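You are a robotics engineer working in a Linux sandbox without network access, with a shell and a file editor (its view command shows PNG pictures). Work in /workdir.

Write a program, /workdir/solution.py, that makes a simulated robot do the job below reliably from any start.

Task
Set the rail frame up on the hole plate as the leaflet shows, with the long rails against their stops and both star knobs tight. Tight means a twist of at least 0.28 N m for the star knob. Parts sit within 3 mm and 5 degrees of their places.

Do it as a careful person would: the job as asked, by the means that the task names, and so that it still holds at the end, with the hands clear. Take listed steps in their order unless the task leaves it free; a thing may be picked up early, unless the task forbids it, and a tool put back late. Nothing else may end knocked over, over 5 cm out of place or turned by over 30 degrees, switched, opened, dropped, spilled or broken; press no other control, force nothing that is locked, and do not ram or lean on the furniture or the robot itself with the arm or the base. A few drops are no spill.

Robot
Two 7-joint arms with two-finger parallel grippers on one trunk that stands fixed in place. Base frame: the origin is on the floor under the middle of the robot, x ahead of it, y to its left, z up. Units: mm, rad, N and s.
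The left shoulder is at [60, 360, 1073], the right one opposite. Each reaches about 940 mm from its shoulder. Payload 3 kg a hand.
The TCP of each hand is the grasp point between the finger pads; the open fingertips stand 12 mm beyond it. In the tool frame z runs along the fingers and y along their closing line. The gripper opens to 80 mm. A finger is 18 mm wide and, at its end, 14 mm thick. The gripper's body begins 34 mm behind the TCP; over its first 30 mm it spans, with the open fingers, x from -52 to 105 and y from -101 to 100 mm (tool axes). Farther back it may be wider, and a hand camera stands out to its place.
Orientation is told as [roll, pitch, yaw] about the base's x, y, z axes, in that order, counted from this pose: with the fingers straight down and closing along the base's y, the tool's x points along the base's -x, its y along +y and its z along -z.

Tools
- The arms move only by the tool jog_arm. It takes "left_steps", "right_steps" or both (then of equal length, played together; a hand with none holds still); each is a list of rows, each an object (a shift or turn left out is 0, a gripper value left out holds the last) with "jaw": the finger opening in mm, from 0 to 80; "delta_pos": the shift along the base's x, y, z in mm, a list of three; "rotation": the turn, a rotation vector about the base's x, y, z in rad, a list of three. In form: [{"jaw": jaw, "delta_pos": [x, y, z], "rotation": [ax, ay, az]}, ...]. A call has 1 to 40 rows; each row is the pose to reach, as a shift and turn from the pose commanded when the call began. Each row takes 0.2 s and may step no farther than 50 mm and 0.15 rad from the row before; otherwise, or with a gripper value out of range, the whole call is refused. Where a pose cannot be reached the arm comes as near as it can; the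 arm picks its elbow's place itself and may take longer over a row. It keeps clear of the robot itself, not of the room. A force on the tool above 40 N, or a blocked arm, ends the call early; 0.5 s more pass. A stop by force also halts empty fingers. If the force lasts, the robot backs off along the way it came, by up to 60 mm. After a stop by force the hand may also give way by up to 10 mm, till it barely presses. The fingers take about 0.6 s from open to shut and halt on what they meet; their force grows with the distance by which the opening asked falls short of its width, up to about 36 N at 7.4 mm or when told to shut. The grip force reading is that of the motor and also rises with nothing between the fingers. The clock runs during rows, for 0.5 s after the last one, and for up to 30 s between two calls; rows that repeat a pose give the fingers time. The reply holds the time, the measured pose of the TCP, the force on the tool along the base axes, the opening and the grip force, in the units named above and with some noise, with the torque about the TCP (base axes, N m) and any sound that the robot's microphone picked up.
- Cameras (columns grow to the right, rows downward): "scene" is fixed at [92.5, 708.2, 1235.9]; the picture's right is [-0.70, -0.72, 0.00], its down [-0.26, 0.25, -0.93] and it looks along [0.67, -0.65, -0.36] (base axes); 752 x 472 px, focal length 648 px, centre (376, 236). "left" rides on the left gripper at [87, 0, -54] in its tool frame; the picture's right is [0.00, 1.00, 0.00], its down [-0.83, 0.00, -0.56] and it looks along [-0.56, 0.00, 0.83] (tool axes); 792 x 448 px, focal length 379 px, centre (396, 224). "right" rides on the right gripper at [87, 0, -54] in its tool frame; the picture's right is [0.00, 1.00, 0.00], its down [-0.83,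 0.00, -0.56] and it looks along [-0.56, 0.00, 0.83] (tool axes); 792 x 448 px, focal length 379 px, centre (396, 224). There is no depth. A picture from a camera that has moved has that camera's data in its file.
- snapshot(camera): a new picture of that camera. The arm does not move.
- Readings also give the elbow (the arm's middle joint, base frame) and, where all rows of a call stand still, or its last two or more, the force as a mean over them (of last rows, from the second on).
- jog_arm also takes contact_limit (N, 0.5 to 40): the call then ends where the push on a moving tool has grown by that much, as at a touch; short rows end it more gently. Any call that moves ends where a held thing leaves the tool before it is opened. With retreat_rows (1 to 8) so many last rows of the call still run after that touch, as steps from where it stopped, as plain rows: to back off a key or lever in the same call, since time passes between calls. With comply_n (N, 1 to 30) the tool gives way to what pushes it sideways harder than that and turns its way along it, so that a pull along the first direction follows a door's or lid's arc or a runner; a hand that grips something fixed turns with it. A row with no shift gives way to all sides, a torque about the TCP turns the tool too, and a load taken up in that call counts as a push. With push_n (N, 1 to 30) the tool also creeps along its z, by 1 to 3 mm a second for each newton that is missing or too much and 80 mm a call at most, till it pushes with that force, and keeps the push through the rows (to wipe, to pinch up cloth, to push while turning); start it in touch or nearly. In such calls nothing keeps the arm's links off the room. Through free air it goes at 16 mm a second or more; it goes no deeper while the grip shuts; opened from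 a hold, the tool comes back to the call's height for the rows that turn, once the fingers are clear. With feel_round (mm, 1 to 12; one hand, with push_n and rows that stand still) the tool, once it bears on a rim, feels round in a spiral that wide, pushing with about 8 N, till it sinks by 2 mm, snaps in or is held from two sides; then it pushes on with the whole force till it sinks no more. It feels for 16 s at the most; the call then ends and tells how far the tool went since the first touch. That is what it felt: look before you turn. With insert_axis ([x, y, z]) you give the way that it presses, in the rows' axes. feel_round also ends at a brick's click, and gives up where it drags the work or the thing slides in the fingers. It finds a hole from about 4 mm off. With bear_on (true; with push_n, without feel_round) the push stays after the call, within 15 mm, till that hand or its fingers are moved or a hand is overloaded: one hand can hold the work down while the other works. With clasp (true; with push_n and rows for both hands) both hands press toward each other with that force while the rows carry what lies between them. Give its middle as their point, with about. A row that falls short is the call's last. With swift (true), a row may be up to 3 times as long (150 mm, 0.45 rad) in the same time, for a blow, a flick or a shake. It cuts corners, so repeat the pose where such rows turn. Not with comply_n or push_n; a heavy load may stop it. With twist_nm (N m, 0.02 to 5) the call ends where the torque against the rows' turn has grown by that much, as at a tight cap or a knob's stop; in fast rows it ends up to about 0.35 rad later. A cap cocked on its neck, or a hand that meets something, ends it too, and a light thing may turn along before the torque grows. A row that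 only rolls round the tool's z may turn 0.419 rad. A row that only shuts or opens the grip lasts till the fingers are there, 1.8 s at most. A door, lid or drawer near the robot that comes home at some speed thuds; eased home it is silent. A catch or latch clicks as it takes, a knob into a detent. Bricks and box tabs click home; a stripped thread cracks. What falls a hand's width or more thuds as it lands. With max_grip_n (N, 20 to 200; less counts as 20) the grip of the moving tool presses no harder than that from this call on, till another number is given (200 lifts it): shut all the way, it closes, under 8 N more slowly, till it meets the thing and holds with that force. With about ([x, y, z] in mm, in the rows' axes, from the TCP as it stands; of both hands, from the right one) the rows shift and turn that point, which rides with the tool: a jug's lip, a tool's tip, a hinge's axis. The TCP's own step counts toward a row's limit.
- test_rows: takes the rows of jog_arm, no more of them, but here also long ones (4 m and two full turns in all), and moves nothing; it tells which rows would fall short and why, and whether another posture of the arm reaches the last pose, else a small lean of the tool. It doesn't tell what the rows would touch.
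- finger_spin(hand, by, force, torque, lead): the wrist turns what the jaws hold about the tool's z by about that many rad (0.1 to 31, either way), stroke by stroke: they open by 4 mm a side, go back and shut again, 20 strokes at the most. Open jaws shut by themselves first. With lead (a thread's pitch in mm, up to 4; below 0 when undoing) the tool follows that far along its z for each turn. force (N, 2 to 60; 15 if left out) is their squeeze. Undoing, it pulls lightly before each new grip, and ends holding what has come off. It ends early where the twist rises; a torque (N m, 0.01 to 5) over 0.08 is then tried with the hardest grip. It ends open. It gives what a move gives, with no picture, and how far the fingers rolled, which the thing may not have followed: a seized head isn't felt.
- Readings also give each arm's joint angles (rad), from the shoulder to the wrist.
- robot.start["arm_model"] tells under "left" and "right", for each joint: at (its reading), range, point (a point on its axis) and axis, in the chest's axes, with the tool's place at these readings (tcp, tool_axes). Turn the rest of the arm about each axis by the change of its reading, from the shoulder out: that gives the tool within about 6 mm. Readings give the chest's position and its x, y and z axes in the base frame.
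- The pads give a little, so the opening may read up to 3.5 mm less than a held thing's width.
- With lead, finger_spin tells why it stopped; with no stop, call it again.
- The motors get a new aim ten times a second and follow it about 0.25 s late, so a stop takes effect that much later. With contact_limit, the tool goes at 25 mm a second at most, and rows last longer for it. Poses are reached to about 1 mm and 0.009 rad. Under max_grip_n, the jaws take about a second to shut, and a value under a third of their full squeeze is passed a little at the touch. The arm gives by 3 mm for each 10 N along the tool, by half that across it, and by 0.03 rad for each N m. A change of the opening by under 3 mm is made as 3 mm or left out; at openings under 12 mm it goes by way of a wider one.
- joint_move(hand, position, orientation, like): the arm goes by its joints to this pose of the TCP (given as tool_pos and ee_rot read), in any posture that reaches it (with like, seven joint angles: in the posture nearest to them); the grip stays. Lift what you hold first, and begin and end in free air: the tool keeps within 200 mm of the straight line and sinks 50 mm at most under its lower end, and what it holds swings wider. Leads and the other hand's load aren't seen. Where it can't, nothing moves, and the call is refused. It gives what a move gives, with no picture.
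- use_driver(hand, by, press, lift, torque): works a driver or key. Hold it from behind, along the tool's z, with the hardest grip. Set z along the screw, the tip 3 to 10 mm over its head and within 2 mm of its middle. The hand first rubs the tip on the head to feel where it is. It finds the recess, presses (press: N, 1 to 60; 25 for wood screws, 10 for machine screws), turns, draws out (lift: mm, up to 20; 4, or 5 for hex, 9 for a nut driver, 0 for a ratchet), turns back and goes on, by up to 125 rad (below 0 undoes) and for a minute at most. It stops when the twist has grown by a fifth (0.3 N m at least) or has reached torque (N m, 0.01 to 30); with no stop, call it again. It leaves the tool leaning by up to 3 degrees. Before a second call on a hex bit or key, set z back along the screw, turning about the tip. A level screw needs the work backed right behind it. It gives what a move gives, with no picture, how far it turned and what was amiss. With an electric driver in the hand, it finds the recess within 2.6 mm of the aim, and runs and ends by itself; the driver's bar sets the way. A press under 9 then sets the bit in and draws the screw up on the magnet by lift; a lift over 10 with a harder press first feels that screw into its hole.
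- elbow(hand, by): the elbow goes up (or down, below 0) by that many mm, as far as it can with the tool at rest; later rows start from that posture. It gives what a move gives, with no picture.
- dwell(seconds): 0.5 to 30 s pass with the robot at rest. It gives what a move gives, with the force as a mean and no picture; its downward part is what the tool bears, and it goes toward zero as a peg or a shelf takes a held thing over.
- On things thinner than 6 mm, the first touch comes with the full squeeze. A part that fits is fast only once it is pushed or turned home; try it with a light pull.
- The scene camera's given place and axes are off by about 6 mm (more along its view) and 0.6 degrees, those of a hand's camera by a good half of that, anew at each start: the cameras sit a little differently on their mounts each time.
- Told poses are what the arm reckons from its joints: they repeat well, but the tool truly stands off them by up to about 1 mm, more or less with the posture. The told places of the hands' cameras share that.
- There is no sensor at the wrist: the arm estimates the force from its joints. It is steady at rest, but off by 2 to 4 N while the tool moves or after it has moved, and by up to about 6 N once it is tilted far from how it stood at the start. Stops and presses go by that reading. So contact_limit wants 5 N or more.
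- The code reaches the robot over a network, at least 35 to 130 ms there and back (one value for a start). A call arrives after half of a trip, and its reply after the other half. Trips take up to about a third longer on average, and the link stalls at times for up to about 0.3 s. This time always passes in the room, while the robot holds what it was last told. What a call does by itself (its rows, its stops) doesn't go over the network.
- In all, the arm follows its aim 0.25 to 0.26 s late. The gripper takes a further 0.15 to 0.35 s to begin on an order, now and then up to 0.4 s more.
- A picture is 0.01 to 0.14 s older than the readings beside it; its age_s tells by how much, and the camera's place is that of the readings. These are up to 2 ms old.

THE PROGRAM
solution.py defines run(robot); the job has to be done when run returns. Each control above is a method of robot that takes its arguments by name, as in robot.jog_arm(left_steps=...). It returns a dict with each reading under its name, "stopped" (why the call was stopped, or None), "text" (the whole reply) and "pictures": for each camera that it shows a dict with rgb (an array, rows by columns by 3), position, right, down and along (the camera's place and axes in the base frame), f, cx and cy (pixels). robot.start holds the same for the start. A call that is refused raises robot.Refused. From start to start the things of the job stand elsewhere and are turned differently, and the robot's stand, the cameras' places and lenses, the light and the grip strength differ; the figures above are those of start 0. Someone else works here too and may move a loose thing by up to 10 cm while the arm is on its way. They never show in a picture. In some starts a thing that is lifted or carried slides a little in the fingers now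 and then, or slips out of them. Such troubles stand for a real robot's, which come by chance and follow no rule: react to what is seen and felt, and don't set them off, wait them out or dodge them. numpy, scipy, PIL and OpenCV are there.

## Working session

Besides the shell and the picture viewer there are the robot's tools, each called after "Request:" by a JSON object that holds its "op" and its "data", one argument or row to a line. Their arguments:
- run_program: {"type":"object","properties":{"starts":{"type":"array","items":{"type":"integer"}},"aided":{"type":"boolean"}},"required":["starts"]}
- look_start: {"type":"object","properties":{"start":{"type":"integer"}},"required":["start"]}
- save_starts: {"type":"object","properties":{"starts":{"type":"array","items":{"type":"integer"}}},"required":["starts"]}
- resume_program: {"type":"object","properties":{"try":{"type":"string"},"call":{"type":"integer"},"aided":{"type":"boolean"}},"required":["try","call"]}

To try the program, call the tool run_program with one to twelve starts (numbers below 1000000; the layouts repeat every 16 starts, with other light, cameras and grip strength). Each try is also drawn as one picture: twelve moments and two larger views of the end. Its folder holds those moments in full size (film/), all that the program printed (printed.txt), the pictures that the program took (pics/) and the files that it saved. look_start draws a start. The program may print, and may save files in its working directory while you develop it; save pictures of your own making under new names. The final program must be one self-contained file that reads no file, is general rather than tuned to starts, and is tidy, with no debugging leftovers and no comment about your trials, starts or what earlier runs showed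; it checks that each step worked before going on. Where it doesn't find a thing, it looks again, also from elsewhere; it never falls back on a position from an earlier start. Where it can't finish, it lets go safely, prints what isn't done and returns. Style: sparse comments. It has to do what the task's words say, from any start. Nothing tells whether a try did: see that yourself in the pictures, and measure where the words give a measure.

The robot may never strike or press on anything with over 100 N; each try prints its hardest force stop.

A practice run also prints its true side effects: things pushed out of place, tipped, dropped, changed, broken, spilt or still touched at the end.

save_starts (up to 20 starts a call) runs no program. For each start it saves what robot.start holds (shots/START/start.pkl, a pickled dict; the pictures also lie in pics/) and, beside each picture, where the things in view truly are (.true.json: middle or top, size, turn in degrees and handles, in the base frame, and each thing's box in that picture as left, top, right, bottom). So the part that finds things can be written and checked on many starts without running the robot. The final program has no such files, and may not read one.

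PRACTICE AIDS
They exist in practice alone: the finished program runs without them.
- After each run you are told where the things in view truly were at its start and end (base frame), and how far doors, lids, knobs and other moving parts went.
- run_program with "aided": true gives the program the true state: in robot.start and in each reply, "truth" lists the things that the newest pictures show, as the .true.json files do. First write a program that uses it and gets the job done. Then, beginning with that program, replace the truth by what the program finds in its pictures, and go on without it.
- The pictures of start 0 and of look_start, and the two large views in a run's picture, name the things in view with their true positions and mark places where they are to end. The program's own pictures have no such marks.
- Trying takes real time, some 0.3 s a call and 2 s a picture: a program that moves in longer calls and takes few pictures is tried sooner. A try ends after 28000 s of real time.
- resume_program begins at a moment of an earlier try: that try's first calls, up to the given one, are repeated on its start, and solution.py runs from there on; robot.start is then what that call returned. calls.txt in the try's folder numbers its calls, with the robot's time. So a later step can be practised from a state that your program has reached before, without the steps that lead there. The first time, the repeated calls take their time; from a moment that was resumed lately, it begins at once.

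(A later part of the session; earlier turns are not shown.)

```bash
cd /workdir && ls && wc -l src/*.py solution.py && cat build.sh ev.sh && ls runs 2>/dev/null | tail -20
```

```text
base.py
build.sh
dev.py
e1.py
e2.py
edit.py
ev.sh
geo.py
montage.py
pics
runs
sheet.py
shots
solution.py
src
src_v1
src_v2
src_v3
start0
t_bias.py
t_cal.py
t_carry.py
t_case.py
t_det.py
t_det2.py
t_dim.py
t_drops.py
t_hand.py
t_held.py
t_held2.py
t_leaf.py
t_list.py
t_long.py
t_mc.py
t_meet.py
t_moved.py
t_mv.py
t_patch.py
t_plan.py
t_plan2.py
t_plan3.py
t_plate.py
t_rack.py
t_shape.py
t_shape2.py
t_slips.py
t_tip.py
t_tumb.py
t_wash.py
t_why.py
tmp
   102 src/a_head.py
   151 src/b_shapes.py
    83 src/c_picture.py
   108 src/d_plate.py
   264 src/e_fit.py
   175 src/f_hand.py
   115 src/g_plan.py
   210 src/h_cell.py
   522 src/i_job.py
    53 src/x_debug.py
    42 src/y_drop.py
    27 src/y_r4.py
    68 src/y_t.py
    15 src/z_run.py
  1798 solution.py
  3733 total
#!/bin/bash
# build.sh [runfile] : development build; build.sh final : the program without debugging lines
cd /workdir/src
if [ "$1" = final ]; then cat [a-w]_*.py z_run.py | grep -v '#D$' > ../solution.py
else cat [a-w]_*.py x_debug.py ${1:-z_run.py} > ../solution.py; fi
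python -m pyflakes ../solution.py 2>/dev/null; python -c "compile(open('../solution.py').read(),'s','exec')"
#!/bin/bash
# ev.sh run from to [width]
sed -n "/^STEP $2/,/^STEP $3/p" runs/$1/log.txt | grep -v '^     o\|^STATE\|^plate offset' | sed "s/TEXT .* joints allow a turn about the tool's z of: \[[^]]*\]//; s/stopped in row \([0-9]*\) ([a-z]* hand): the force on the tool changed.*/TOUCH\1/; s/{'contact_limit': \([0-9.]*\)}/c\1/; s/  */ /g" | grep -v '^ | TOUCH' | cut -c1-${4:-150}
019_start213
019_start214
019_start215
019_start217
019_start218
019_start219
019_start221
019_start223
020_start320
020_start321
020_start322
020_start323
020_start324
020_start325
020_start326
020_start327
020_start328
020_start329
020_start330
020_start331
```

```bash
cd /workdir && cat src/h_cell.py
```

```text
# ---------------------------------------------------------------- knowing where things are

KIT = {LONG_RAIL: 2, SHORT_RAIL: 2, BAR: 2, WASHER: 2, PIN: 6, POST: 1, KNOB: 2, RACK: 1}
STORED_AT = {PIN: TABLE + 6, POST: TABLE + 6, BAR: TABLE + 10, WASHER: TABLE + 10}
STUDS = [pose([0, 75, 0]), pose([0, -75, 0])]
YELLOW_EDGE = box_points([-128, -200, TABLE], [-122, 200, 0], 10)


class Bench:
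    """The two hands, and what they have seen and felt of the things on the table."""

    def __init__(self, robot):
        self.robot = robot  #D
        self.hands = self.left, self.right = Hand(robot, 'left'), Hand(robot, 'right')
        self.parts = [Part(shape) for shape, count in KIT.items() for _ in range(count)]
        self.fixtures = [Part(PLATE, pose(TABLE * UP))] + [Part(STUD, T) for T in STUDS]
        self.leaflet = self.felt = np.zeros((0, 3))

    def other(self, hand):
        return self.left if hand is self.right else self.right

    def hands_by(self, y):
        return (self.left, self.right) if y > 0 else (self.right, self.left)

    def known(self, but=None):
        return [part for part in self.fixtures + self.parts if part.pose is not None and part is not but]

    def obstacles(self, part):
        clouds = [apply(other.pose, other.shape.cloud) for other in self.known(but=part)]
        return np.vstack(clouds + [self.leaflet, self.felt])

    def cloud(self, T, part):
        """Points on everything near a pose, with a part reckoned to be at that pose."""
        points = self.obstacles(part)
        near = np.linalg.norm(points[:, :2] - T[:2, 3], axis=1) < max(170, part.shape.length / 2 + 50)
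        return np.vstack([points[near], apply(T, part.shape.cloud)])

    def covers(self, T, part):
        """The things that may hide a part at T from above."""
        return [other for other in self.known(but=part) if other.shape not in (PLATE, RACK)
                and apart(other.pose, T) < (other.shape.length + part.shape.length) / 2 + 25
                and other.pose[2, 3] + other.shape.height > T[2, 3] + 3]

    def overlaps(self, shape, T):
        """Whether a part at T would be inside the table or another thing."""
        inside = np.clip(shape.skin[:, 2], shape.skin[:, 2].min() + 3, shape.height - 3)
        points = apply(T, np.c_[shape.skin[:, :2], inside])
        for part in self.known():
            if part.shape is shape and apart(part.pose, T) < 0.7 * shape.width:
                return True
            if part.shape is not STUD and not (shape is RACK and part.shape in PEGS):
                if np.mean(part.shape.depth(apply(inverse(part.pose), points)) > 2) > 0.2:
                    return True
        return apply(T, shape.cloud)[:, 2].min() < TABLE - 5

    def room(self, part, T):
        """The gap that a part would leave at T to the other things that reach its height."""
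        around, own = np.split(self.cloud(T, part), [-len(part.shape.cloud)])
        level = own[:, 2].min() + (21 if part.shape in PEGS and lean(T) < 0.3 else 1)
        axes = unit(T[:2, np.argsort(np.abs(T[2, :3]))[:2]].T).T
        around, own = around[around[:, 2] > level, :2] @ axes, own[:, :2] @ axes
        return np.maximum(own.min(0) - around, around - own.max(0)).max(1).min(initial=50)

    def find_plate(self):
        left, right = self.left, self.right
        left.move(pose([470, 470, 1030], aim(np.pi, 0)))
        for x, y, z in ((560, -110, 1060), (600, -20, 1100), (520, -200, 1080), (620, 60, 1060)):
            right.move(pose([x, y, z], aim(np.pi, 0)))
            plate = find_plate(right.look())
            if plate is not None:
                left.plate, right.plate = plate, plate
                return
        raise Trouble('the hole plate was not found')

    def calibrate(self, hand):
        side, pictures = hand.side, []
        views = ((-90, 190, np.pi, 0), (-60, 135, np.pi - 0.7, -0.15), (-60, 150, 1.6, 0),
                 (-20, 160, 0.6, 0.15), (0, 160, -0.2, 0.45), (10, 110, -0.2, 0.35))
        for y in (110, 70):
            for x, z, yaw, tilt in views:
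                hand.move(pose([x, side * y, z], aim(side * yaw, tilt)))
                pictures.append(hand.look())
            mount, plate, miss = calibrate(pictures, np.eye(4))
            if miss < 0.5:
                hand.mount, hand.plate = mount, hand.plate @ plate
                note('CAL', hand.name, mount.round(5).tolist(), hand.plate[:3, 3].round(2).tolist(), round(heading(hand.plate), 5), round(miss, 2))  #D
                return
        raise Trouble(f'the {hand.name} camera could not be calibrated on the plate')

    def overview(self, x, y, height=190, tilt=0.5, hand=None):
        """A picture from above a point of the table, by the nearer hand unless one is given."""
        hand = hand or self.hands_by(y)[0]
        self.other(hand).park()
        hand.travel(pose([np.clip(x - 30, -230, 90), y, height], aim(0, tilt)), jaw=80)
        return hand.look()

    def spot(self, picture, but=None):
        """Gives the parts whose places are not known yet those that a picture shows."""
        for shape in KIT:
            missing = [part for part in self.parts if part.shape is shape is not but
                       and part.pose is None and part.lost is None]
            rests = [pose(STORED_AT.get(shape, TABLE) * UP)]
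            for T, score in sightings(picture, shape, rests, resting()) if missing else ():
                if shape is RACK and sum(part.shape in PEGS and apart(part.pose, T) < 85 for part in self.known()) < 5:
                    continue
                if missing and score > 0.45 and convincing(shape, score) and not self.overlaps(shape, T):
                    missing.pop().pose = T
                    note('spot', shape.name, T[:3, 3], round(score, 2))  #D

    def survey(self):
        self.find_plate()
        for hand in (self.right, self.left):
            self.other(hand).park()
            self.calibrate(hand)
            for y in (-30, 60, -120) if hand is self.right else ():
                board = find_leaflet(self.overview(40, y, tilt=0.8, hand=hand))
                if board is not None:
                    self.leaflet = board
                    note('leaflet', board[0], board[-28])  #D
                    break
            for x, y in ((60, 350), (-80, 350), (-170, 190)):
                self.spot(self.overview(x, y * hand.side))
        for x, y in ((-150, 470), (0, 470), (0, 230), (-170, 0), (0, -230), (0, -470), (-150, -470)):
            if any(part.pose is None for part in self.parts):
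                self.spot(self.overview(x, y))

    def refind(self, picture, part):
        """Measures a part anew; false if the picture does not show it where it was."""
        T, score = locate([picture], part.shape, part.pose, resting(), self.covers(part.pose, part))
        found = convincing(part.shape, score) and (score > 0.55 or coloured_right(picture, part.shape, T))
        note('refind', part.shape.name, T[:3, 3], T[:3, 3] - part.pose[:3, 3], round(score, 2), found)  #D
        if score < 0.55: overlay(picture, part.shape, T, 'refind')  #D
        if found:
            part.pose = T
        return found

    def coloured_like(self, shape):
        """Points on the known things whose colour could be taken for that of a part's core."""
        kinds = (PIN,) if shape is PIN else (POST, KNOB, BAR)
        clouds = [apply(part.pose, part.shape.cloud) for part in self.known() if part.shape in kinds]
        return clouds + [self.leaflet, YELLOW_EDGE]

    def matches(self, picture, shape, rests, spread, least):
        for T, score in sightings(picture, shape, rests, spread):
            middle = apply(T, shape.height / 2 * UP)
            sight = middle + np.linspace(-0.5, 0.5, 80)[:, None] * (picture.eye - middle)
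            twin = any(part.shape is shape and shape.depth(apply(inverse(part.pose), sight)).max() > 0
                       for part in self.known())
            if score > least and not twin and not self.overlaps(shape, raised(T, 4)):
                yield T

    def suspects(self, picture, shape, near):
        """Where a picture may show a part: as it is stored, then by its colour, then on any level."""
        stored = [pose(STORED_AT.get(shape, TABLE) * UP)]
        yield from self.matches(picture, shape, stored, resting(), 0.55)
        if shape.core:
            cores = picture.on_level(colour_patches(picture, shape, self.coloured_like(shape)), 0.0)
            yield from sorted((pose(core - shape.core * UP) for core in cores), key=lambda T: apart(T, near))
        rests = [np.eye(4), shape.on_side()] if isinstance(shape, Block) else [np.eye(4)]
        stray = [raised(rest, level) for rest in rests for level in (TABLE + 2, 0, 30)]
        yield from self.matches(picture, shape, stored + stray, resting(20.0, 5.0, 0.1), 0.33)

    def examine(self, picture, part, guess):
        """A suspect's pose and score, with pictures from two more sides."""
        shape, (x, y, _) = part.shape, apply(guess, part.shape.height / 2 * UP)
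        hand, covers = self.hands_by(y)[0], self.covers(guess, part)
        pictures = [picture] + [self.overview(x, y + aside, CRUISE, hand=hand) for aside in (-60, 60)]
        finds = [triangulate(pictures, shape, guess, covers)]
        if shape.core:
            finds.append(tumbled(pictures, shape, guess, self.coloured_like(shape), covers))
        T, score = max(finds, key=lambda found: found[1])
        note('examine', shape.name, guess[:3, 3], '->', T[:3, 3], 'axis', T[:3, 2], [round(f[1], 2) for f in finds], [bool(coloured_right(p, shape, T)) for p in pictures], self.overlaps(shape, T))  #D
        [overlay(p, shape, T, 'examine') for p in pictures]  #D
        coloured = sum(coloured_right(picture, shape, T) for picture in pictures) > 1
        return T, score * (convincing(shape, score) and coloured and not self.overlaps(shape, T))

    def review(self, picture, but):
        """Brings the places of the other loose things up to date."""
        for other in self.parts:
            if other.pose is not None and other.place is None and in_view(picture, other.shape, other.pose) > 0.95:
                if not self.refind(picture, other):
                    other.pose = None
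        self.spot(picture, but)

    def search(self, part, near):
        """Looks for a part, first round the place where it was, then all over the table.

        A weak match is taken only after more and more views have shown nothing better.
        """
        part.lose(near)
        places = itertools.product((70, -50, -170), (-470, -310, -150, 0, 150, 310, 470))
        places = [near[:2, 3], *sorted(places, key=lambda xy: np.linalg.norm(xy - near[:2, 3]))]
        tried, best, merit = [], None, 0.0
        for count, (x, y) in enumerate(places):
            wanted = (0.42 if part.shape in PEGS else 0.55 if isinstance(part.shape, Turned) else 0.65) - 0.015 * count
            picture = self.overview(x, y)
            self.review(picture, part.shape)
            fresh = (T for T in self.suspects(picture, part.shape, near) if T[0, 3] > -270
                     and sum(apart(T, before) < 12 for before in tried) < 2)
            for guess in itertools.islice(fresh, 3):
                tried.append(guess)
                best, merit = max((best, merit), self.examine(picture, part, guess), key=lambda found: found[1])
                if merit > wanted:
                    break
            if merit > wanted:
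                part.pose, part.lost = best, None
                return self.spot(picture)
        raise Trouble(f'the {part.shape.name} was not found')
```

```bash
cd /workdir && cat src/a_head.py src/b_shapes.py src/c_picture.py
```

```text
"""Sets the rail frame up on the hole plate, in the order of the leaflet.

Both hand cameras are calibrated on the plate's hole grid. Every part is found by fitting its
outline to a picture, is measured again in the fingers, and is checked after it is let go.
Poses are 4 x 4 matrices in mm, counted from the middle of the plate's top: x away from the
robot, y to its left. A part's origin is the middle of its underside.
"""
import contextlib
import itertools

import cv2
import numpy as np
from scipy.optimize import least_squares
from scipy.spatial.transform import Rotation

UP = np.array([0.0, 0.0, 1.0])
QUARTER = np.pi / 2
TABLE = -28.0
FINGERS_DOWN = np.diag([-1.0, 1.0, -1.0])


class Trouble(Exception):
    """The job cannot go on."""


class Setback(Trouble):
    """A step did not work out, but may be tried again."""


# ---------------------------------------------------------------- poses

def turn(x=0.0, y=0.0, z=0.0):
    return Rotation.from_rotvec([x, y, z]).as_matrix()


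def rotvec(R):
    return Rotation.from_matrix(R).as_rotvec()


def pose(p=(0, 0, 0), R=np.eye(3)):
    T = np.eye(4)
    T[:3, :3], T[:3, 3] = R, p
    return T


def inverse(T):
    return pose(-T[:3, :3].T @ T[:3, 3], T[:3, :3].T)


def apply(T, points):
    return np.asarray(points, float) @ T[:3, :3].T + T[:3, 3]


def shifted(T, shift):
    return pose(T[:3, 3] + shift, T[:3, :3])


def raised(T, height):
    return shifted(T, height * UP)


def spun(T, angle):
    return T @ pose(R=turn(z=angle))


def drawn_back(T, distance):
    return T @ pose([0, 0, -distance])


def moved_in(frame, change, T):
    return frame @ change @ inverse(frame) @ T


def heading(T):
    return np.arctan2(T[1, 0], T[0, 0])


def apart(A, B):
    return np.linalg.norm(A[:2, 3] - B[:2, 3])


def askew(A, B):
    return np.linalg.norm(rotvec(A[:3, :3] @ B[:3, :3].T))


def lean(T):
    return np.arccos(np.clip(T[2, 2], -1, 1))


def wrap(angle, period=2 * np.pi):
    return (angle + period / 2) % period - period / 2


def unit(v):
    return v / (np.linalg.norm(v, axis=-1, keepdims=True) + 1e-12)


def aim(yaw, tilt):
    """Tool axes: `yaw` is where the camera stands from the fingers, `tilt` raises that side."""
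    return turn(z=yaw) @ turn(y=-tilt) @ turn(z=np.pi) @ FINGERS_DOWN


# ---------------------------------------------------------------- shapes

def circle(radius, z=0.0, count=56):
    a = np.linspace(0, 2 * np.pi, count, endpoint=False)
    return np.c_[radius * np.cos(a), radius * np.sin(a), np.full(count, float(z))]


def lattice(xs, ys, zs):
    return np.stack(np.meshgrid(xs, ys, zs, indexing='ij'), -1).reshape(-1, 3).astype(float)


def line(a, b, group, spacing=3.0):
    count = max(2, int(np.linalg.norm(np.subtract(b, a)) / spacing))
    along = unit(np.subtract(b, a, dtype=float))
    return np.c_[np.linspace(a, b, count + 2)[1:-1], np.tile([*along, group], (count, 1))]


def box_points(low, high, spacing):
    return lattice(*(np.linspace(a, b, int((b - a) / spacing) + 2) for a, b in zip(low, high)))


def loop(points, group=None):
    quarters = 4 * np.arange(len(points)) // len(points)
    along = unit(np.roll(points, -1, 0) - np.roll(points, 1, 0))
    return np.c_[points, along, quarters if group is None else np.full(len(points), group)]


class Shape:
    """A kind of part. `edges` has rows of a point, a direction and the side that it belongs to.

    `core` is the height of the middle of a strong colour that it shows however it has fallen.
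    """
    MARCH = np.cumsum(np.linspace(0.9, 4.0, 22))
    rounded = core = None

    def hides(self, points, eye):
        along = points[:, None] + unit(eye - points)[:, None] * self.MARCH[:, None]
        return (self.depth(along) > 0.12).any(1)

    def outline(self, eye):
        rows = np.vstack([self.edges, *self.flanks(eye)])
        points = rows[:, :3]
        faint = (points[:, 2] == self.rounded) & (self.depth(points + 3 * unit(points - eye)) > 0.3)
        return rows[~self.hides(points, eye) & ~faint]

    def flanks(self, eye):
        return []

    def on_side(self):
        """The pose in which it lies fallen over on a level at height 0."""
        T = pose(R=turn(*self.tumble))
        return raised(T, -apply(T, self.cloud)[:, 2].min())


class Turned(Shape):
    LOBE_DEPTH = 2.8

    def __init__(self, name, colour, profile, rims, bores=(), lobes=0, rounded=None, lying=QUARTER, core=None):
        self.name, self.colour, self.lobes, self.rounded, self.core = name, colour, lobes, rounded, core
        self.tumble = (0, lying)
        self.z, self.r = np.array(profile, float).T
        self.height = self.z[-1]
        self.length = self.width = 2 * self.r.max()
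        self.period = 2 * np.pi / lobes if lobes else 0.0
        self.edges = np.vstack([loop(self.rim(*profile[i])) for i in rims]
                               + [loop(circle(r, z, 28), 4) for z, r in bores])
        self.skin = np.vstack([circle(0.7 * r, z, 12) for z, r in profile[rims[0]:]])
        between = [(z, np.interp(z, self.z, self.r)) for z in np.arange(7, self.height - 3, 7)]
        self.cloud = np.vstack([circle(r, z, 16) for z, r in profile + between] + [self.height * UP])

    def lobed(self, radius):
        return (radius > 15) * bool(self.lobes)

    def rim(self, z, radius):
        points = circle(radius, z, 84 if self.lobes else 56)
        wave = np.sin(self.lobes / 2 * np.arctan2(points[:, 1], points[:, 0])) ** 2
        points[:, :2] *= 1 - self.lobed(radius) * self.LOBE_DEPTH / radius * wave[:, None]
        return points

    def depth(self, points):
        z = points[..., 2]
        radius = np.interp(z, self.z, self.r)
        inward = radius - self.LOBE_DEPTH * self.lobed(radius) - np.hypot(points[..., 0], points[..., 1])
        return np.minimum(inward, np.minimum(z, self.height - z))

    def flanks(self, eye):
        lines, away = [], np.hypot(*eye[:2])
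        for z0, z1, r, r1 in zip(self.z, self.z[1:], self.r, self.r[1:]):
            if r == r1 < away and z1 - z0 > 5 and not self.lobed(r):
                for a in np.arctan2(eye[1], eye[0]) + np.arccos(r / away) * np.array([-1, 1]):
                    ends = ([r * np.cos(a), r * np.sin(a), z] for z in (z0, z1))
                    lines.append(line(*ends, a // (np.pi / 2) % 4, 1.5))
        return lines


class Block(Shape):
    def __init__(self, name, colour, length, width, height, hole=0.0, bevel=0.0):
        self.name, self.colour, self.period = name, colour, np.pi
        self.length, self.width, self.height = length, width, height
        self.tumble = (QUARTER, 0)
        self.half = np.array([length, width - 2 * bevel, height]) / 2
        corners = np.array([[1, 1], [-1, 1], [-1, -1], [1, -1]]) * self.half[:2]
        lines = [loop(circle(hole / 2, height, 28), 4)] if hole else []
        for side, (a, b) in enumerate(zip(corners, np.roll(corners, 1, 0))):
            spacing = max(2.0, np.linalg.norm(a - b) / 50)
            lines += [line([*a, height], [*b, height], side, spacing),
                      line([*a, 0], [*b, 0], side, 3 * spacing), line([*a, 0], [*a, height], side, 7.0)]
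        self.edges = np.vstack(lines)
        self.skin = lattice(np.linspace(-0.45, 0.45, 30) * length, np.array([-0.3, 0.3]) * width, height)
        sides = (np.linspace(-n / 2, n / 2, int(n / 9) + 2) for n in (length, width))
        self.cloud = lattice(*sides, [0, height])

    def depth(self, points):
        return (self.half - np.abs(points - self.half * UP)).min(-1)


SHANK = [(0, 6.85), (1.1, 7.85), (20, 7.85)]
PIN = Turned('stop pin', 'blue', SHANK + [(20, 12.5), (53, 12.5), (58, 10)], rims=(3, 4, 5, 1), rounded=53,
             core=39)
POST = Turned('earth post', 'orange', SHANK + [(20, 13), (28, 13), (28, 8), (54, 8), (54, 11), (62, 11), (64, 9)],
              rims=(3, 4, 7, 8, 9, 1), lying=1.63, core=32)
WASHER = Turned('washer', 'grey', [(0, 14.5), (0.5, 15), (7.3, 15), (8, 14.5)], rims=(1, 3), bores=[(8, 6)])
KNOB = Turned('star knob', 'black', [(0, 11), (20, 11), (20, 18), (23, 21), (32, 21), (35, 18)],
              rims=(0, 3, 4, 5), bores=[(0, 5)], lobes=7, lying=1.2, core=5)
STUD = Turned('stud', 'grey', [(0, 5), (62, 5), (63, 4)], rims=(1, 2))
SHORT_RAIL = Block('short rail', 'bright', 93, 40, 30, hole=11, bevel=0.6)
LONG_RAIL = Block('long rail', 'bright', 324, 40, 30, bevel=0.6)
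BAR = Block('clamp bar', 'orange', 160, 25, 12, hole=11)
RACK = Block('pin rack', None, 194, 94, 26)
PLATE = Block('plate', None, 250, 400, 28)
PEGS = (PIN, POST)


def turned_like(place, T, shape):
    """A place, turned about the part's own upright as nearly like T as its shape allows."""
    twist = heading(inverse(place) @ T)
    return spun(place, twist - wrap(twist, np.pi) if isinstance(shape, Block) else twist)


class Part:
    """`pose` is where it lies, if known; `place` is where it was set; `lost` is where it went missing."""

    def __init__(self, shape, where=None):
        self.shape, self.pose = shape, where
        self.place = self.lost = None
        self.confirmed = False

    def lose(self, near):
        self.pose, self.place, self.lost = None, None, near


# ---------------------------------------------------------------- pictures

CAMERA_ON_TOOL = pose([86.5, 0, -52.8], turn(y=-0.5972) @ turn(z=np.pi / 2))


def finger_boxes(jaw):
    """The two fingers as boxes (low corner, high corner) in the tool frame."""
    half = jaw / 2
    boxes = [([-10, half, -13], [10, half + 14.5, 12]), ([-10.5, half + 2, -36], [10.5, half + 27, -14])]
    return boxes + [([lo[0], -hi[1], lo[2]], [hi[0], -lo[1], hi[2]]) for lo, hi in boxes]


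def sample(image, uv):
    flat = np.asarray(uv, np.float32).reshape(-1, 2)
    padded = np.pad(flat, ((0, -len(flat) % 1024 or 1024), (0, 0))).reshape(-1, 1024, 2)
    values = cv2.remap(image, padded, None, cv2.INTER_LINEAR, borderMode=cv2.BORDER_REPLICATE)
    tail = image.shape[2:]
    return values.reshape(-1, *tail)[:len(flat)].reshape(*np.shape(uv)[:-1], *tail)


def edge_tensor(tone):
    gx, gy = (cv2.Sobel(tone, cv2.CV_32F, *order, scale=0.125) for order in ((1, 0), (0, 1)))
    return np.dstack([(gx * gx).sum(2), (gx * gy).sum(2), (gy * gy).sum(2)])


def edge_strength(tensor, nx, ny):
    """Colour step across the normal (nx, ny), less half of that along the edge."""
    xx, xy, yy = np.moveaxis(tensor, -1, 0)
    across = np.maximum(nx * nx * xx + 2 * nx * ny * xy + ny * ny * yy, 0)
    return np.maximum(np.sqrt(across) - 0.5 * np.sqrt(np.maximum(xx + yy - across, 0)), 0)


class Picture:
    def __init__(self, raw, jaw, mount=np.zeros(6), frame=np.eye(4)):
        self.raw = raw  #D
        self.jaw = jaw
        self.f, self.centre = raw['f'], np.array([raw['cx'], raw['cy']])
        self.size = np.array(raw['rgb'].shape[1::-1])
        axes = np.stack([raw['right'], raw['down'], raw['along']], 1)
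        self.told = inverse(frame) @ pose(raw['position'], Rotation.from_matrix(axes).as_matrix())
        self.tool = self.told @ inverse(CAMERA_ON_TOOL)
        self.rgb = cv2.GaussianBlur(raw['rgb'].astype(np.float32), (0, 0), 0.8)
        r, g, b = np.moveaxis(np.log(self.rgb + 20), -1, 0)
        chroma = cv2.GaussianBlur(np.dstack([r - g, b - g]), (0, 0), 0.7)
        self.tone = np.dstack([(r + g + b) / 3, 1.5 * chroma])
        self.tensor, self.linear = edge_tensor(self.tone), edge_tensor(self.rgb)
        self.grain = np.sqrt(np.median(self.tensor[..., 0] + self.tensor[..., 2]))
        self.correct(mount)
        self.unhidden = np.ones(self.rgb.shape[:2], np.float32)
        for box in finger_boxes(jaw):
            corners = self.project(apply(self.tool, lattice(*zip(*box))))
            cv2.fillConvexPoly(self.unhidden, cv2.convexHull(np.rint(corners).astype(np.int32)), 0.0)
        self.unhidden = cv2.erode(self.unhidden, np.ones((7, 7), np.uint8))

    def correct(self, mount):
        self.camera = self.told @ pose(mount[:3], turn(*mount[3:]))
        self.eye = self.camera[:3, 3]

    def project(self, points):
        q = (points - self.eye) @ self.camera[:3, :3]
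        return self.centre + self.f * q[..., :2] / np.maximum(q[..., 2:], 1.0)

    def on_level(self, uv, z):
        rays = np.c_[(uv - self.centre) / self.f, np.ones(len(uv))] @ self.camera[:3, :3].T
        return self.eye + rays * (z - self.eye[2]) / rays[:, 2:]

    def clearness(self, strength):
        return strength ** 2 / (strength ** 2 + (0.006 + self.grain) ** 2)

    def shows(self, points, border=4):
        """Which points lie in the picture and not behind a finger."""
        uv = self.project(points)
        seen = ((uv > border) & (uv < self.size - 1 - border)).all(-1)
        to_tool = inverse(self.tool)
        eye = apply(to_tool, self.eye)
        step = 1 / (apply(to_tool, points) - eye + 1e-9)
        for lo, hi in finger_boxes(self.jaw):
            a, b = (np.array(lo) - 0.8 - eye) * step, (np.array(hi) + 0.8 - eye) * step
            enter, leave = np.minimum(a, b).max(-1), np.maximum(a, b).min(-1)
            seen &= (enter > leave) | (enter > 1)
        return seen
```

```bash
cd /workdir && cat src/e_fit.py src/d_plate.py
```

```text
# ---------------------------------------------------------------- finding parts

def resting(slide=20.0, rise=0.6, tip=1e-4):
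    """How far a part that lies on something may be from a guess: three shifts, three turns."""
    return np.array([slide, slide, rise, tip, tip, 0.3])


def convincing(shape, score):
    """A long rail's sides match anywhere along it, so it needs a score that its ends must share in."""
    return score > (0.58 if shape is LONG_RAIL else 0.42 if isinstance(shape, Block) else 0.35)


def seen_edges(picture, shape, T, covers=()):
    """A part's visible edge points, with their normals in the picture, pixels to a mm and sides."""
    rows = shape.outline(apply(inverse(T), picture.eye))
    points = apply(T, rows[:, :3])
    step = picture.project(points + rows[:, 3:6] @ T[:3, :3].T) - picture.project(points)
    scale = picture.f / np.maximum((points - picture.eye) @ picture.camera[:3, 2], 1)
    keep = picture.shows(points) & (np.linalg.norm(step, axis=1) > 0.2 * scale)
    if shape in PEGS and T[2, 3] < -17 and lean(T) < 0.3:
        keep &= rows[:, 2] >= 20
    for cover in covers:
        back = inverse(cover.pose)
        keep &= ~cover.shape.hides(apply(back, points), apply(back, picture.eye))
    return points[keep], unit(step[keep]) @ [[0, 1], [-1, 0]], scale[keep], rows[keep, 6]


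def nearest_edges(picture, uv, normals, reach):
    """For each point, the offset in pixels to the likeliest edge within reach, and its clearness."""
    def strength(tensor, offsets):
        values = sample(tensor, uv[:, None] + normals[:, None] * offsets[..., None])
        return edge_strength(values, normals[:, :1], normals[:, 1:])

    shares = np.linspace(-1, 1, 41)
    profile = strength(picture.tensor, reach[:, None] * shares)
    inner = profile[:, 1:-1]
    clear = picture.clearness(inner) * ((inner >= profile[:, :-2]) & (inner > profile[:, 2:]))
    best = (clear * np.sqrt(inner) * np.exp(-1.2 * shares[1:-1] ** 2)).argmax(1)
    offset = shares[best + 1] * reach
    for _ in range(2):
        fan = offset[:, None] + np.linspace(-1.5, 1.5, 7)
        mass = strength(picture.linear, fan) ** 3 + 1e-9
        offset = (fan * mass).sum(1) / mass.sum(1)
    return offset, clear[np.arange(len(uv)), best]


def fit(pictures, shape, guess, spread, frame=None, reach=4.0, covers=(), rounds=6):
    """Fits a part's outline; returns its pose and how well the pictures bear it out, from 0 to 1.

    `spread` says how freely it may shift along and turn about the axes of `frame`.
    """
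    frame = pose(guess[:3, 3]) if frame is None else frame
    x, T = np.zeros(6), guess
    for span in np.geomspace(reach, 0.8, 6)[::6 // rounds]:
        found = []
        for picture in pictures:
            points, normals, scale, sides = seen_edges(picture, shape, T, covers)
            if len(points) < 12:
                continue
            uv, width = picture.project(points), np.maximum(span * scale, 2.5)
            push = np.stack([10 * ((picture.project(points + 0.1 * axis) - uv) * normals).sum(1)
                             for axis in frame[:3, :3].T], 1)
            slope = np.c_[push, np.cross(apply(inverse(frame), points), push)]
            found.append((slope, *nearest_edges(picture, uv, normals, width), width, sides))
        if not found:
            return guess, 0.0
        slope, offset, clear, width, sides = map(np.concatenate, zip(*found))
        step = np.zeros(6)
        for soft in (1.0, 0.5, 0.3, 0.25, 0.25):
            weight = 0.3 * clear / (1 + ((offset - slope @ step) / (soft * width)) ** 2) ** 2
            normal = slope.T @ (slope * weight[:, None]) + np.diag(spread ** -2.0)
            step = np.linalg.solve(normal, slope.T @ (weight * offset) - x / spread ** 2)
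        x = x + step
        T = moved_in(frame, pose(x[:3], turn(*x[3:])), guess)
    support = clear * np.exp(-((offset - slope @ step) / (0.5 * width)) ** 2)
    weakest = min([support[sides == k].mean() for k in range(5) if (sides == k).sum() > 7] + [support.mean()])
    return T, 0.6 * support.mean() + 0.4 * weakest


def locate(pictures, shape, guess, spread, covers=()):
    """Like `fit`, but also tries a knob's lobes at other angles and a long rail farther along itself."""
    guesses = [spun(guess, k * shape.period / 4) for k in range(4)] if shape is KNOB else [guess]
    fits = [fit(pictures, shape, T, spread, covers=covers) for T in guesses]
    if shape is LONG_RAIL and 0.25 < fits[0][1] < 0.65:
        fits += [fit(pictures, shape, fits[0][0] @ pose([along, 0, 0]), spread, covers=covers)
                 for along in range(-57, 58, 6)]
    T, score = max(fits, key=lambda found: found[1])
    twist = heading(inverse(guess) @ T)
    return spun(T, wrap(twist, shape.period) - twist if shape.period else 0), score


def triangulate(pictures, shape, guess, covers):
    """A stray part's pose from several pictures; the first gave the guess, at an unsure height and lean."""
    sight = (pictures[0].eye - guess[:3, 3]) / (pictures[0].eye[2] - guess[2, 3])
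    middle, free = pose(apply(guess, shape.height / 2 * UP)), resting(6.0, 4.0, 0.15)
    steep = min(0.3, 30 / shape.length)
    guesses = [shifted(guess, rise * sight) for rise in (0, 6, -6, 12, -12, 19)]
    guesses += [moved_in(middle, pose(rise * sight, turn(steep * np.cos(a), steep * np.sin(a))), guess)
                for rise in (-3, 7) for a in np.arange(6) * np.pi / 3]
    guesses += [moved_in(middle @ pose(R=guess[:3, :3]), pose(R=turn(x=roll)), guess) for roll in (-0.4, 0.4, -0.75, 0.75)]
    T = max((fit(pictures, shape, T, free, covers=covers) for T in guesses), key=lambda found: found[1])[0]
    T, score = locate(pictures, shape, T, free, covers)
    if lean(T) < 0.12:
        level, merit = locate(pictures, shape, pose(T[:3, 3], turn(z=heading(T))), resting(3.0, 3.0), covers)
        if merit > score - 0.04:
            return level, merit
    return T, score


def colour_patches(picture, shape, others):
    """The middles, in pixels, of the patches that have the colour of a part's core, outside the other things."""
    warmth = picture.tone[..., 1] - picture.tone[..., 2]
    mask = ((warmth < -0.5 if shape is PIN else warmth > 0.6) * picture.unhidden).astype(np.uint8)
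    for cloud in others:
        corners = np.rint(picture.project(cloud[picture.shows(cloud, border=-60)])).astype(np.int32)
        if len(corners):
            cv2.fillConvexPoly(mask, cv2.convexHull(corners), 0)
    for operation in (cv2.MORPH_CLOSE, cv2.MORPH_OPEN):
        mask = cv2.morphologyEx(mask, operation, np.ones((7, 7), np.uint8))
    *_, boxes, middles = cv2.connectedComponentsWithStats(mask)
    area = boxes[:, cv2.CC_STAT_AREA] * (picture.eye[2] / picture.f) ** 2
    return middles[(area > 90) & (area < 2500)]


def tumbled(pictures, shape, guess, others, covers):
    """A turned part's pose, whichever way it points, from the patch of colour that it shows near a guess."""
    patches = [colour_patches(picture, shape, others) for picture in pictures]
    if not all(map(len, patches)):
        return guess, 0.0
    offsets = np.linalg.norm(patches[0] - pictures[0].project(apply(guess, shape.core * UP)), axis=1)
    if offsets.min() > 70:
        return guess, 0.0
    sight = np.vstack([pictures[0].on_level(patches[0][[offsets.argmin()]], z) for z in range(-22, 80, 2)])
    misses = sum(np.linalg.norm(picture.project(sight)[:, None] - middles, axis=2).min(1)
                 for picture, middles in zip(pictures, patches))
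    core, free = pose(sight[misses.argmin()]), resting(6.0, 6.0, 0.2)
    guesses = [core @ pose(R=turn(z=2.4 * n) @ turn(y=np.arccos(z))) @ pose(-shape.core * UP)
               for n, z in enumerate(np.linspace(-1, 1, 170))]
    rough = sorted((fit(pictures[1:], shape, T, free, reach=6.0, rounds=3) for T in guesses), key=lambda f: -f[1])
    return max((locate(pictures, shape, T, free, covers) for T, _ in rough[:8]), key=lambda found: found[1])


def held_at(picture, shape, expected):
    """A held part's pose in the tool frame; it may have slid down or swung between the pads."""
    guess, across = picture.tool @ expected, picture.tool[:3, 1]
    frame = pose(picture.tool[:3, 3], turn(z=np.arctan2(-across[0], across[1])))
    firm, slack = np.array([[0.8, 0.5, 0.8, 0.008, 0.012, 0.008], [0.8, 0.5, 3.0, 0.008, 0.05, 0.008]])
    T, score = fit([picture], shape, guess, firm, frame, reach=2.5)
    first = score  #D
    score += 0.03
    for drop, swing in itertools.product((0, 3, 6, 10, -3), (0, -0.08, 0.08, -0.17, 0.17, -0.28, 0.28)):
        other = moved_in(frame, pose(-drop * UP, turn(y=swing)), guess)
        for reach in (3.0, 1.5):
            other, merit = fit([picture], shape, other, slack, frame, reach)
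            if merit < score - 0.15:
                break
        merit -= 0.003 * abs(drop) + 0.1 * abs(swing)
        if merit > score:
            T, score = other, merit
    change = inverse(frame) @ T @ inverse(guess) @ frame  #D
    note('grip', shape.name, change[:3, 3], 1000 * rotvec(change[:3, :3]), round(first, 2), round(score, 2))  #D
    overlay(picture, shape, T, 'grip')  #D
    return inverse(picture.tool) @ T


def coloured_right(picture, shape, T):
    points = apply(T, shape.skin)
    points = points[picture.shows(points)]
    if len(points) < 0.25 * len(shape.skin):
        return False
    light, red, blue = sample(picture.tone, picture.project(points)).T
    warmth, tones = red - blue, np.percentile(picture.tone[::4, ::4, 0], [50, 85])
    if shape.colour is None:
        return True
    if shape.colour == 'blue':
        return np.mean(warmth < -0.5) > 0.3
    if shape.colour == 'orange':
        return np.mean(warmth > 0.55) > 0.25
    if shape.colour == 'black':
        return np.mean((light < tones[1] - 0.1) & (warmth > -0.55) | (warmth > 0.55)) > 0.65
    return np.mean((np.abs(warmth) < 0.55) & ((light > tones[0] - 0.2) | (shape.colour == 'grey'))) > 0.65


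def top_view(picture, level, cell):
    """Edge clearness in twelve directions on a level, as maps over x and y, and their corner."""
    corners = picture.on_level(np.array([[0, 0], [1, 0], [0, 1], [1, 1]]) * picture.size, level)[:, :2]
    low = np.maximum(corners.min(0), picture.eye[:2] - 420)
    high = np.minimum(corners.max(0), picture.eye[:2] + 420)
    xs, ys = (np.arange(a, b, cell) for a, b in zip(low, high))
    uv = picture.project(lattice(xs, ys, level)).reshape(len(xs), len(ys), 2)
    by_x, by_y = np.gradient(uv, axis=0), np.gradient(uv, axis=1)
    tensor = sample(cv2.GaussianBlur(picture.tensor, (0, 0), 0.8), uv)
    inside = ((uv > 2) & (uv < picture.size - 3)).all(-1) & (sample(picture.unhidden, uv) > 0.5)
    maps = []
    for angle in np.arange(12) * np.pi / 12:
        along = unit(np.cos(angle) * by_x + np.sin(angle) * by_y).astype(np.float32)
        strength = edge_strength(tensor, along[..., 1], -along[..., 0])
        maps.append(np.where(inside, picture.clearness(0.5 * strength), 0.2))
    return np.array(maps, np.float32), low


def top_matches(picture, shape, rest, count=14):
    """Poses, like `rest` but shifted and turned on its level, at which a part's top matches best."""
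    cell = 1.5 if shape.length > 50 else 1.0
    rows = shape.outline(apply(inverse(rest), 2000 * UP))
    rows = np.c_[apply(rest, rows[:, :3]), rows[:, 3:6] @ rest[:3, :3].T]
    rows = rows[rows[:, 2] > rows[:, 2].max() - 5.5]
    rows = rows[::max(1, len(rows) // 60)]
    maps, low = top_view(picture, rows[:, 2].mean(), cell)
    extent = np.linalg.norm(rows[:, :2], axis=1).max()
    pad = int(extent / cell) + 2
    nx, ny = maps.shape[1:]
    maps = np.pad(maps, ((0, 0), (pad, pad), (pad, pad)), constant_values=0.2)
    best, best_yaw = np.zeros((2, nx, ny), np.float32)
    for yaw in np.arange(0, shape.period + 1e-6, 1.5 * cell / extent):
        places = np.rint(rows[:, :3] @ turn(z=yaw).T / cell).astype(int) + pad
        bins = np.rint((np.arctan2(rows[:, 4], rows[:, 3]) + yaw) * 12 / np.pi).astype(int) % 12
        total = np.zeros((nx, ny), np.float32)
        for (i, j, _), k in zip(places, bins):
            total += maps[k, i:i + nx, j:j + ny]
        best_yaw[total > best] = yaw
        best = np.maximum(best, total)
    peaks = np.argwhere((best == cv2.dilate(best, np.ones((13, 13), np.uint8))) & (best > 0.3 * len(rows)))
    peaks = peaks[np.argsort(-best[tuple(peaks.T)])[:count]]
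    return [pose([*(low + cell * at), 0], turn(z=best_yaw[tuple(at)])) @ rest for at in peaks]


def in_view(picture, shape, T):
    return picture.shows(apply(T, shape.cloud)).mean()


def sightings(picture, shape, rests, spread):
    """The parts of one kind that a picture shows, as (pose, score), the surest first."""
    guesses = [T for rest in rests for T in top_matches(picture, shape, rest)]
    fits = [locate([picture], shape, T, spread) for T in guesses if in_view(picture, shape, T) > 0.7]
    return sorted(((T, score) for T, score in fits if score > 0.3 and coloured_right(picture, shape, T)),
                  key=lambda found: -found[1])


def find_leaflet(picture):
    """Points on the leaflet's leaning board, from where its white foot meets the table."""
    xs, ys = np.arange(120, 300, 2.0), np.arange(-420, 420, 2.0)
    points = lattice(xs, ys, TABLE)
    light = sample(picture.tone, picture.project(points))[:, 0]
    shown = picture.shows(points)
    middle = np.percentile(light[shown], [25, 92]).mean()
    white = (shown & (light > middle)).reshape(len(xs), len(ys))
    foot = np.c_[xs[white.argmax(0)], ys][white.any(0)]
    best = foot[:0]
    for skew in np.arange(-0.4, 0.4, 0.01):
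        across = foot @ [1, -skew]
        on_line = np.abs(across[:, None] - across) < 3
        if len(foot) and on_line.sum(1).max() > len(best):
            best = foot[on_line[on_line.sum(1).argmax()]]
    if len(best) < 120:
        return None
    skew, offset = np.polyfit(best[:, 1], best[:, 0], 1)
    ends = np.percentile(best[:, 1], [1, 99])
    half = max(215, 430 - (ends[1] - ends[0]) / 2 - 10)
    board = lattice(0, np.arange(-half, half, 12), np.arange(0, 280, 10))
    board[:, 0] = 0.553 * board[:, 2]
    return apply(pose([offset + skew * ends.mean(), ends.mean(), TABLE], turn(z=-np.arctan(skew))), board)


# ---------------------------------------------------------------- the plate

PITCH = 50.0
HOLES = np.array([[x, y, 0] for x in range(-100, 101, 50) for y in range(-175, 176, 50)
                  if (x, abs(y)) != (0, 75)], float)


def dark_spots(picture):
    grey = picture.rgb.mean(2)
    ground = cv2.medianBlur(grey.astype(np.uint8), 61).astype(np.float32)
    spots = []
    mask = (grey + 3 < 0.68 * (ground + 3)).astype(np.uint8)
    for contour in cv2.findContours(mask, cv2.RETR_EXTERNAL, cv2.CHAIN_APPROX_NONE)[0]:
        area = cv2.contourArea(contour)
        if 20 < area < 2000 and len(contour) > 5:
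            middle, (a, b), _ = cv2.fitEllipse(contour)
            if min(a, b) > 0.45 * max(a, b) and area > 0.88 * np.pi * a * b / 4:
                spots.append(middle)
    return np.array(spots).reshape(-1, 2)


def find_plate(picture):
    """The plate's pose from its hole grid alone; the pitch gives the height."""
    spots = dark_spots(picture)
    if len(spots) < 25:
        return None
    q = picture.on_level(spots, picture.eye[2] - 1)[:, :2] - picture.eye[:2]
    steps = q[:, None] - q
    length = np.linalg.norm(steps, axis=2) + 9 * np.eye(len(q))
    steps = steps[np.abs(length / np.median(length.min(1)) - 1.02) < 0.1]
    yaw = np.angle(np.exp(4j * np.arctan2(steps[:, 1], steps[:, 0])).sum()) / 4
    depth = PITCH / np.linalg.norm(steps, axis=1).mean()
    R = turn(z=yaw)
    q = depth * q @ R[:2, :2]
    middles = (q[:, None] - HOLES[:, :2]).reshape(-1, 2)
    votes = (np.linalg.norm(middles[:, None] - middles, axis=2) < 9).sum(1)
    off = np.linalg.norm(middles - middles[votes.argmax()], axis=1)
    if votes.max() < 28 or votes[off > 25].max() > votes.max() - 3:
        return None
    return pose(picture.eye + R @ np.r_[middles[off < 9].mean(0), -depth], R)


def measure_holes(picture, plate, search):
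    """The holes that show as dark discs: their places on the plate and in the picture."""
    angles = np.linspace(0, 2 * np.pi, 40, endpoint=False)
    ring = np.stack([np.cos(angles), np.sin(angles), 0 * angles], 1)
    design = np.c_[ring[:, :2], np.ones(len(ring))]
    grey = picture.rgb.mean(2)
    found = []
    for hole in HOLES:
        middle, radius = apply(plate, hole), 8.0
        if not picture.shows(middle + 10 * ring).all():
            continue
        for span in (search, 1.5, 1.5):
            radii = radius + np.linspace(-span, span, 61)
            profile = sample(grey, picture.project(middle + ring[:, None] * radii[:, None]))
            rise = np.gradient(cv2.GaussianBlur(profile, (21, 1), 9 / span), axis=1)
            reach, weight = radii[rise.argmax(1)], np.ones(len(ring))
            for _ in range(6):
                x = np.linalg.lstsq(design * weight[:, None], reach * weight, rcond=None)[0]
                miss = design @ x - reach
                weight = 1 / np.sqrt(1 + (miss / 0.2) ** 2)
            middle, radius = middle + [x[0], x[1], 0], x[2]
        if np.mean(np.abs(miss) < 0.35) > 0.7 and 7.3 < radius < 8.7:
            found.append(np.r_[hole, picture.project(middle)])
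    found = np.array(found).reshape(-1, 5)
    return found[:, :3], found[:, 3:]


def snap_to_spots(picture, plate):
    """The plate, shifted by less than half a pitch so that its holes meet the dark spots."""
    spots = picture.on_level(dark_spots(picture), plate[2, 3])
    shifts = (spots[:, None] - apply(plate, HOLES)).reshape(-1, 3)
    shifts = shifts[np.linalg.norm(shifts, axis=1) < 0.4 * PITCH]
    return shifted(plate, np.median(shifts, axis=0)) if len(shifts) > 4 else plate


def calibrate(pictures, plate):
    """The camera's error on its mount, the plate's pose and the median miss in pixels."""
    def plate_at(x):
        return pose(x[6:9], turn(z=x[9]))

    def misses(x):
        rows = []
        for picture, (holes, uv) in zip(pictures, views):
            picture.correct(x[:6])
            rows.append((picture.project(apply(plate_at(x), holes)) - uv).ravel())
        return np.concatenate(rows + [x[:6] / [30, 30, 30, 0.05, 0.05, 0.05]])

    x = np.r_[np.zeros(6), plate[:3, 3], heading(plate)]
    views = [measure_holes(p, snap_to_spots(p, plate), 4.5) for p in pictures]
    for _ in range(2):
        x = least_squares(misses, x, loss='soft_l1', f_scale=0.4, x_scale='jac').x
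        miss = np.median(np.abs(misses(x)))
        views = [measure_holes(p, plate_at(x), 2.0) for p in pictures]
    if sum(len(holes) > 7 for holes, _ in views) < 4:
        miss = np.inf
    return x[:6], plate_at(x), miss


def plate_offset(picture):
    """How far from where it is reckoned the plate appears in one picture."""
    holes, uv = measure_holes(picture, np.eye(4), 2.0)
    if len(holes) < 3:
        return np.zeros(3)
    return np.median(picture.on_level(uv, 0.0) - holes, axis=0)
```

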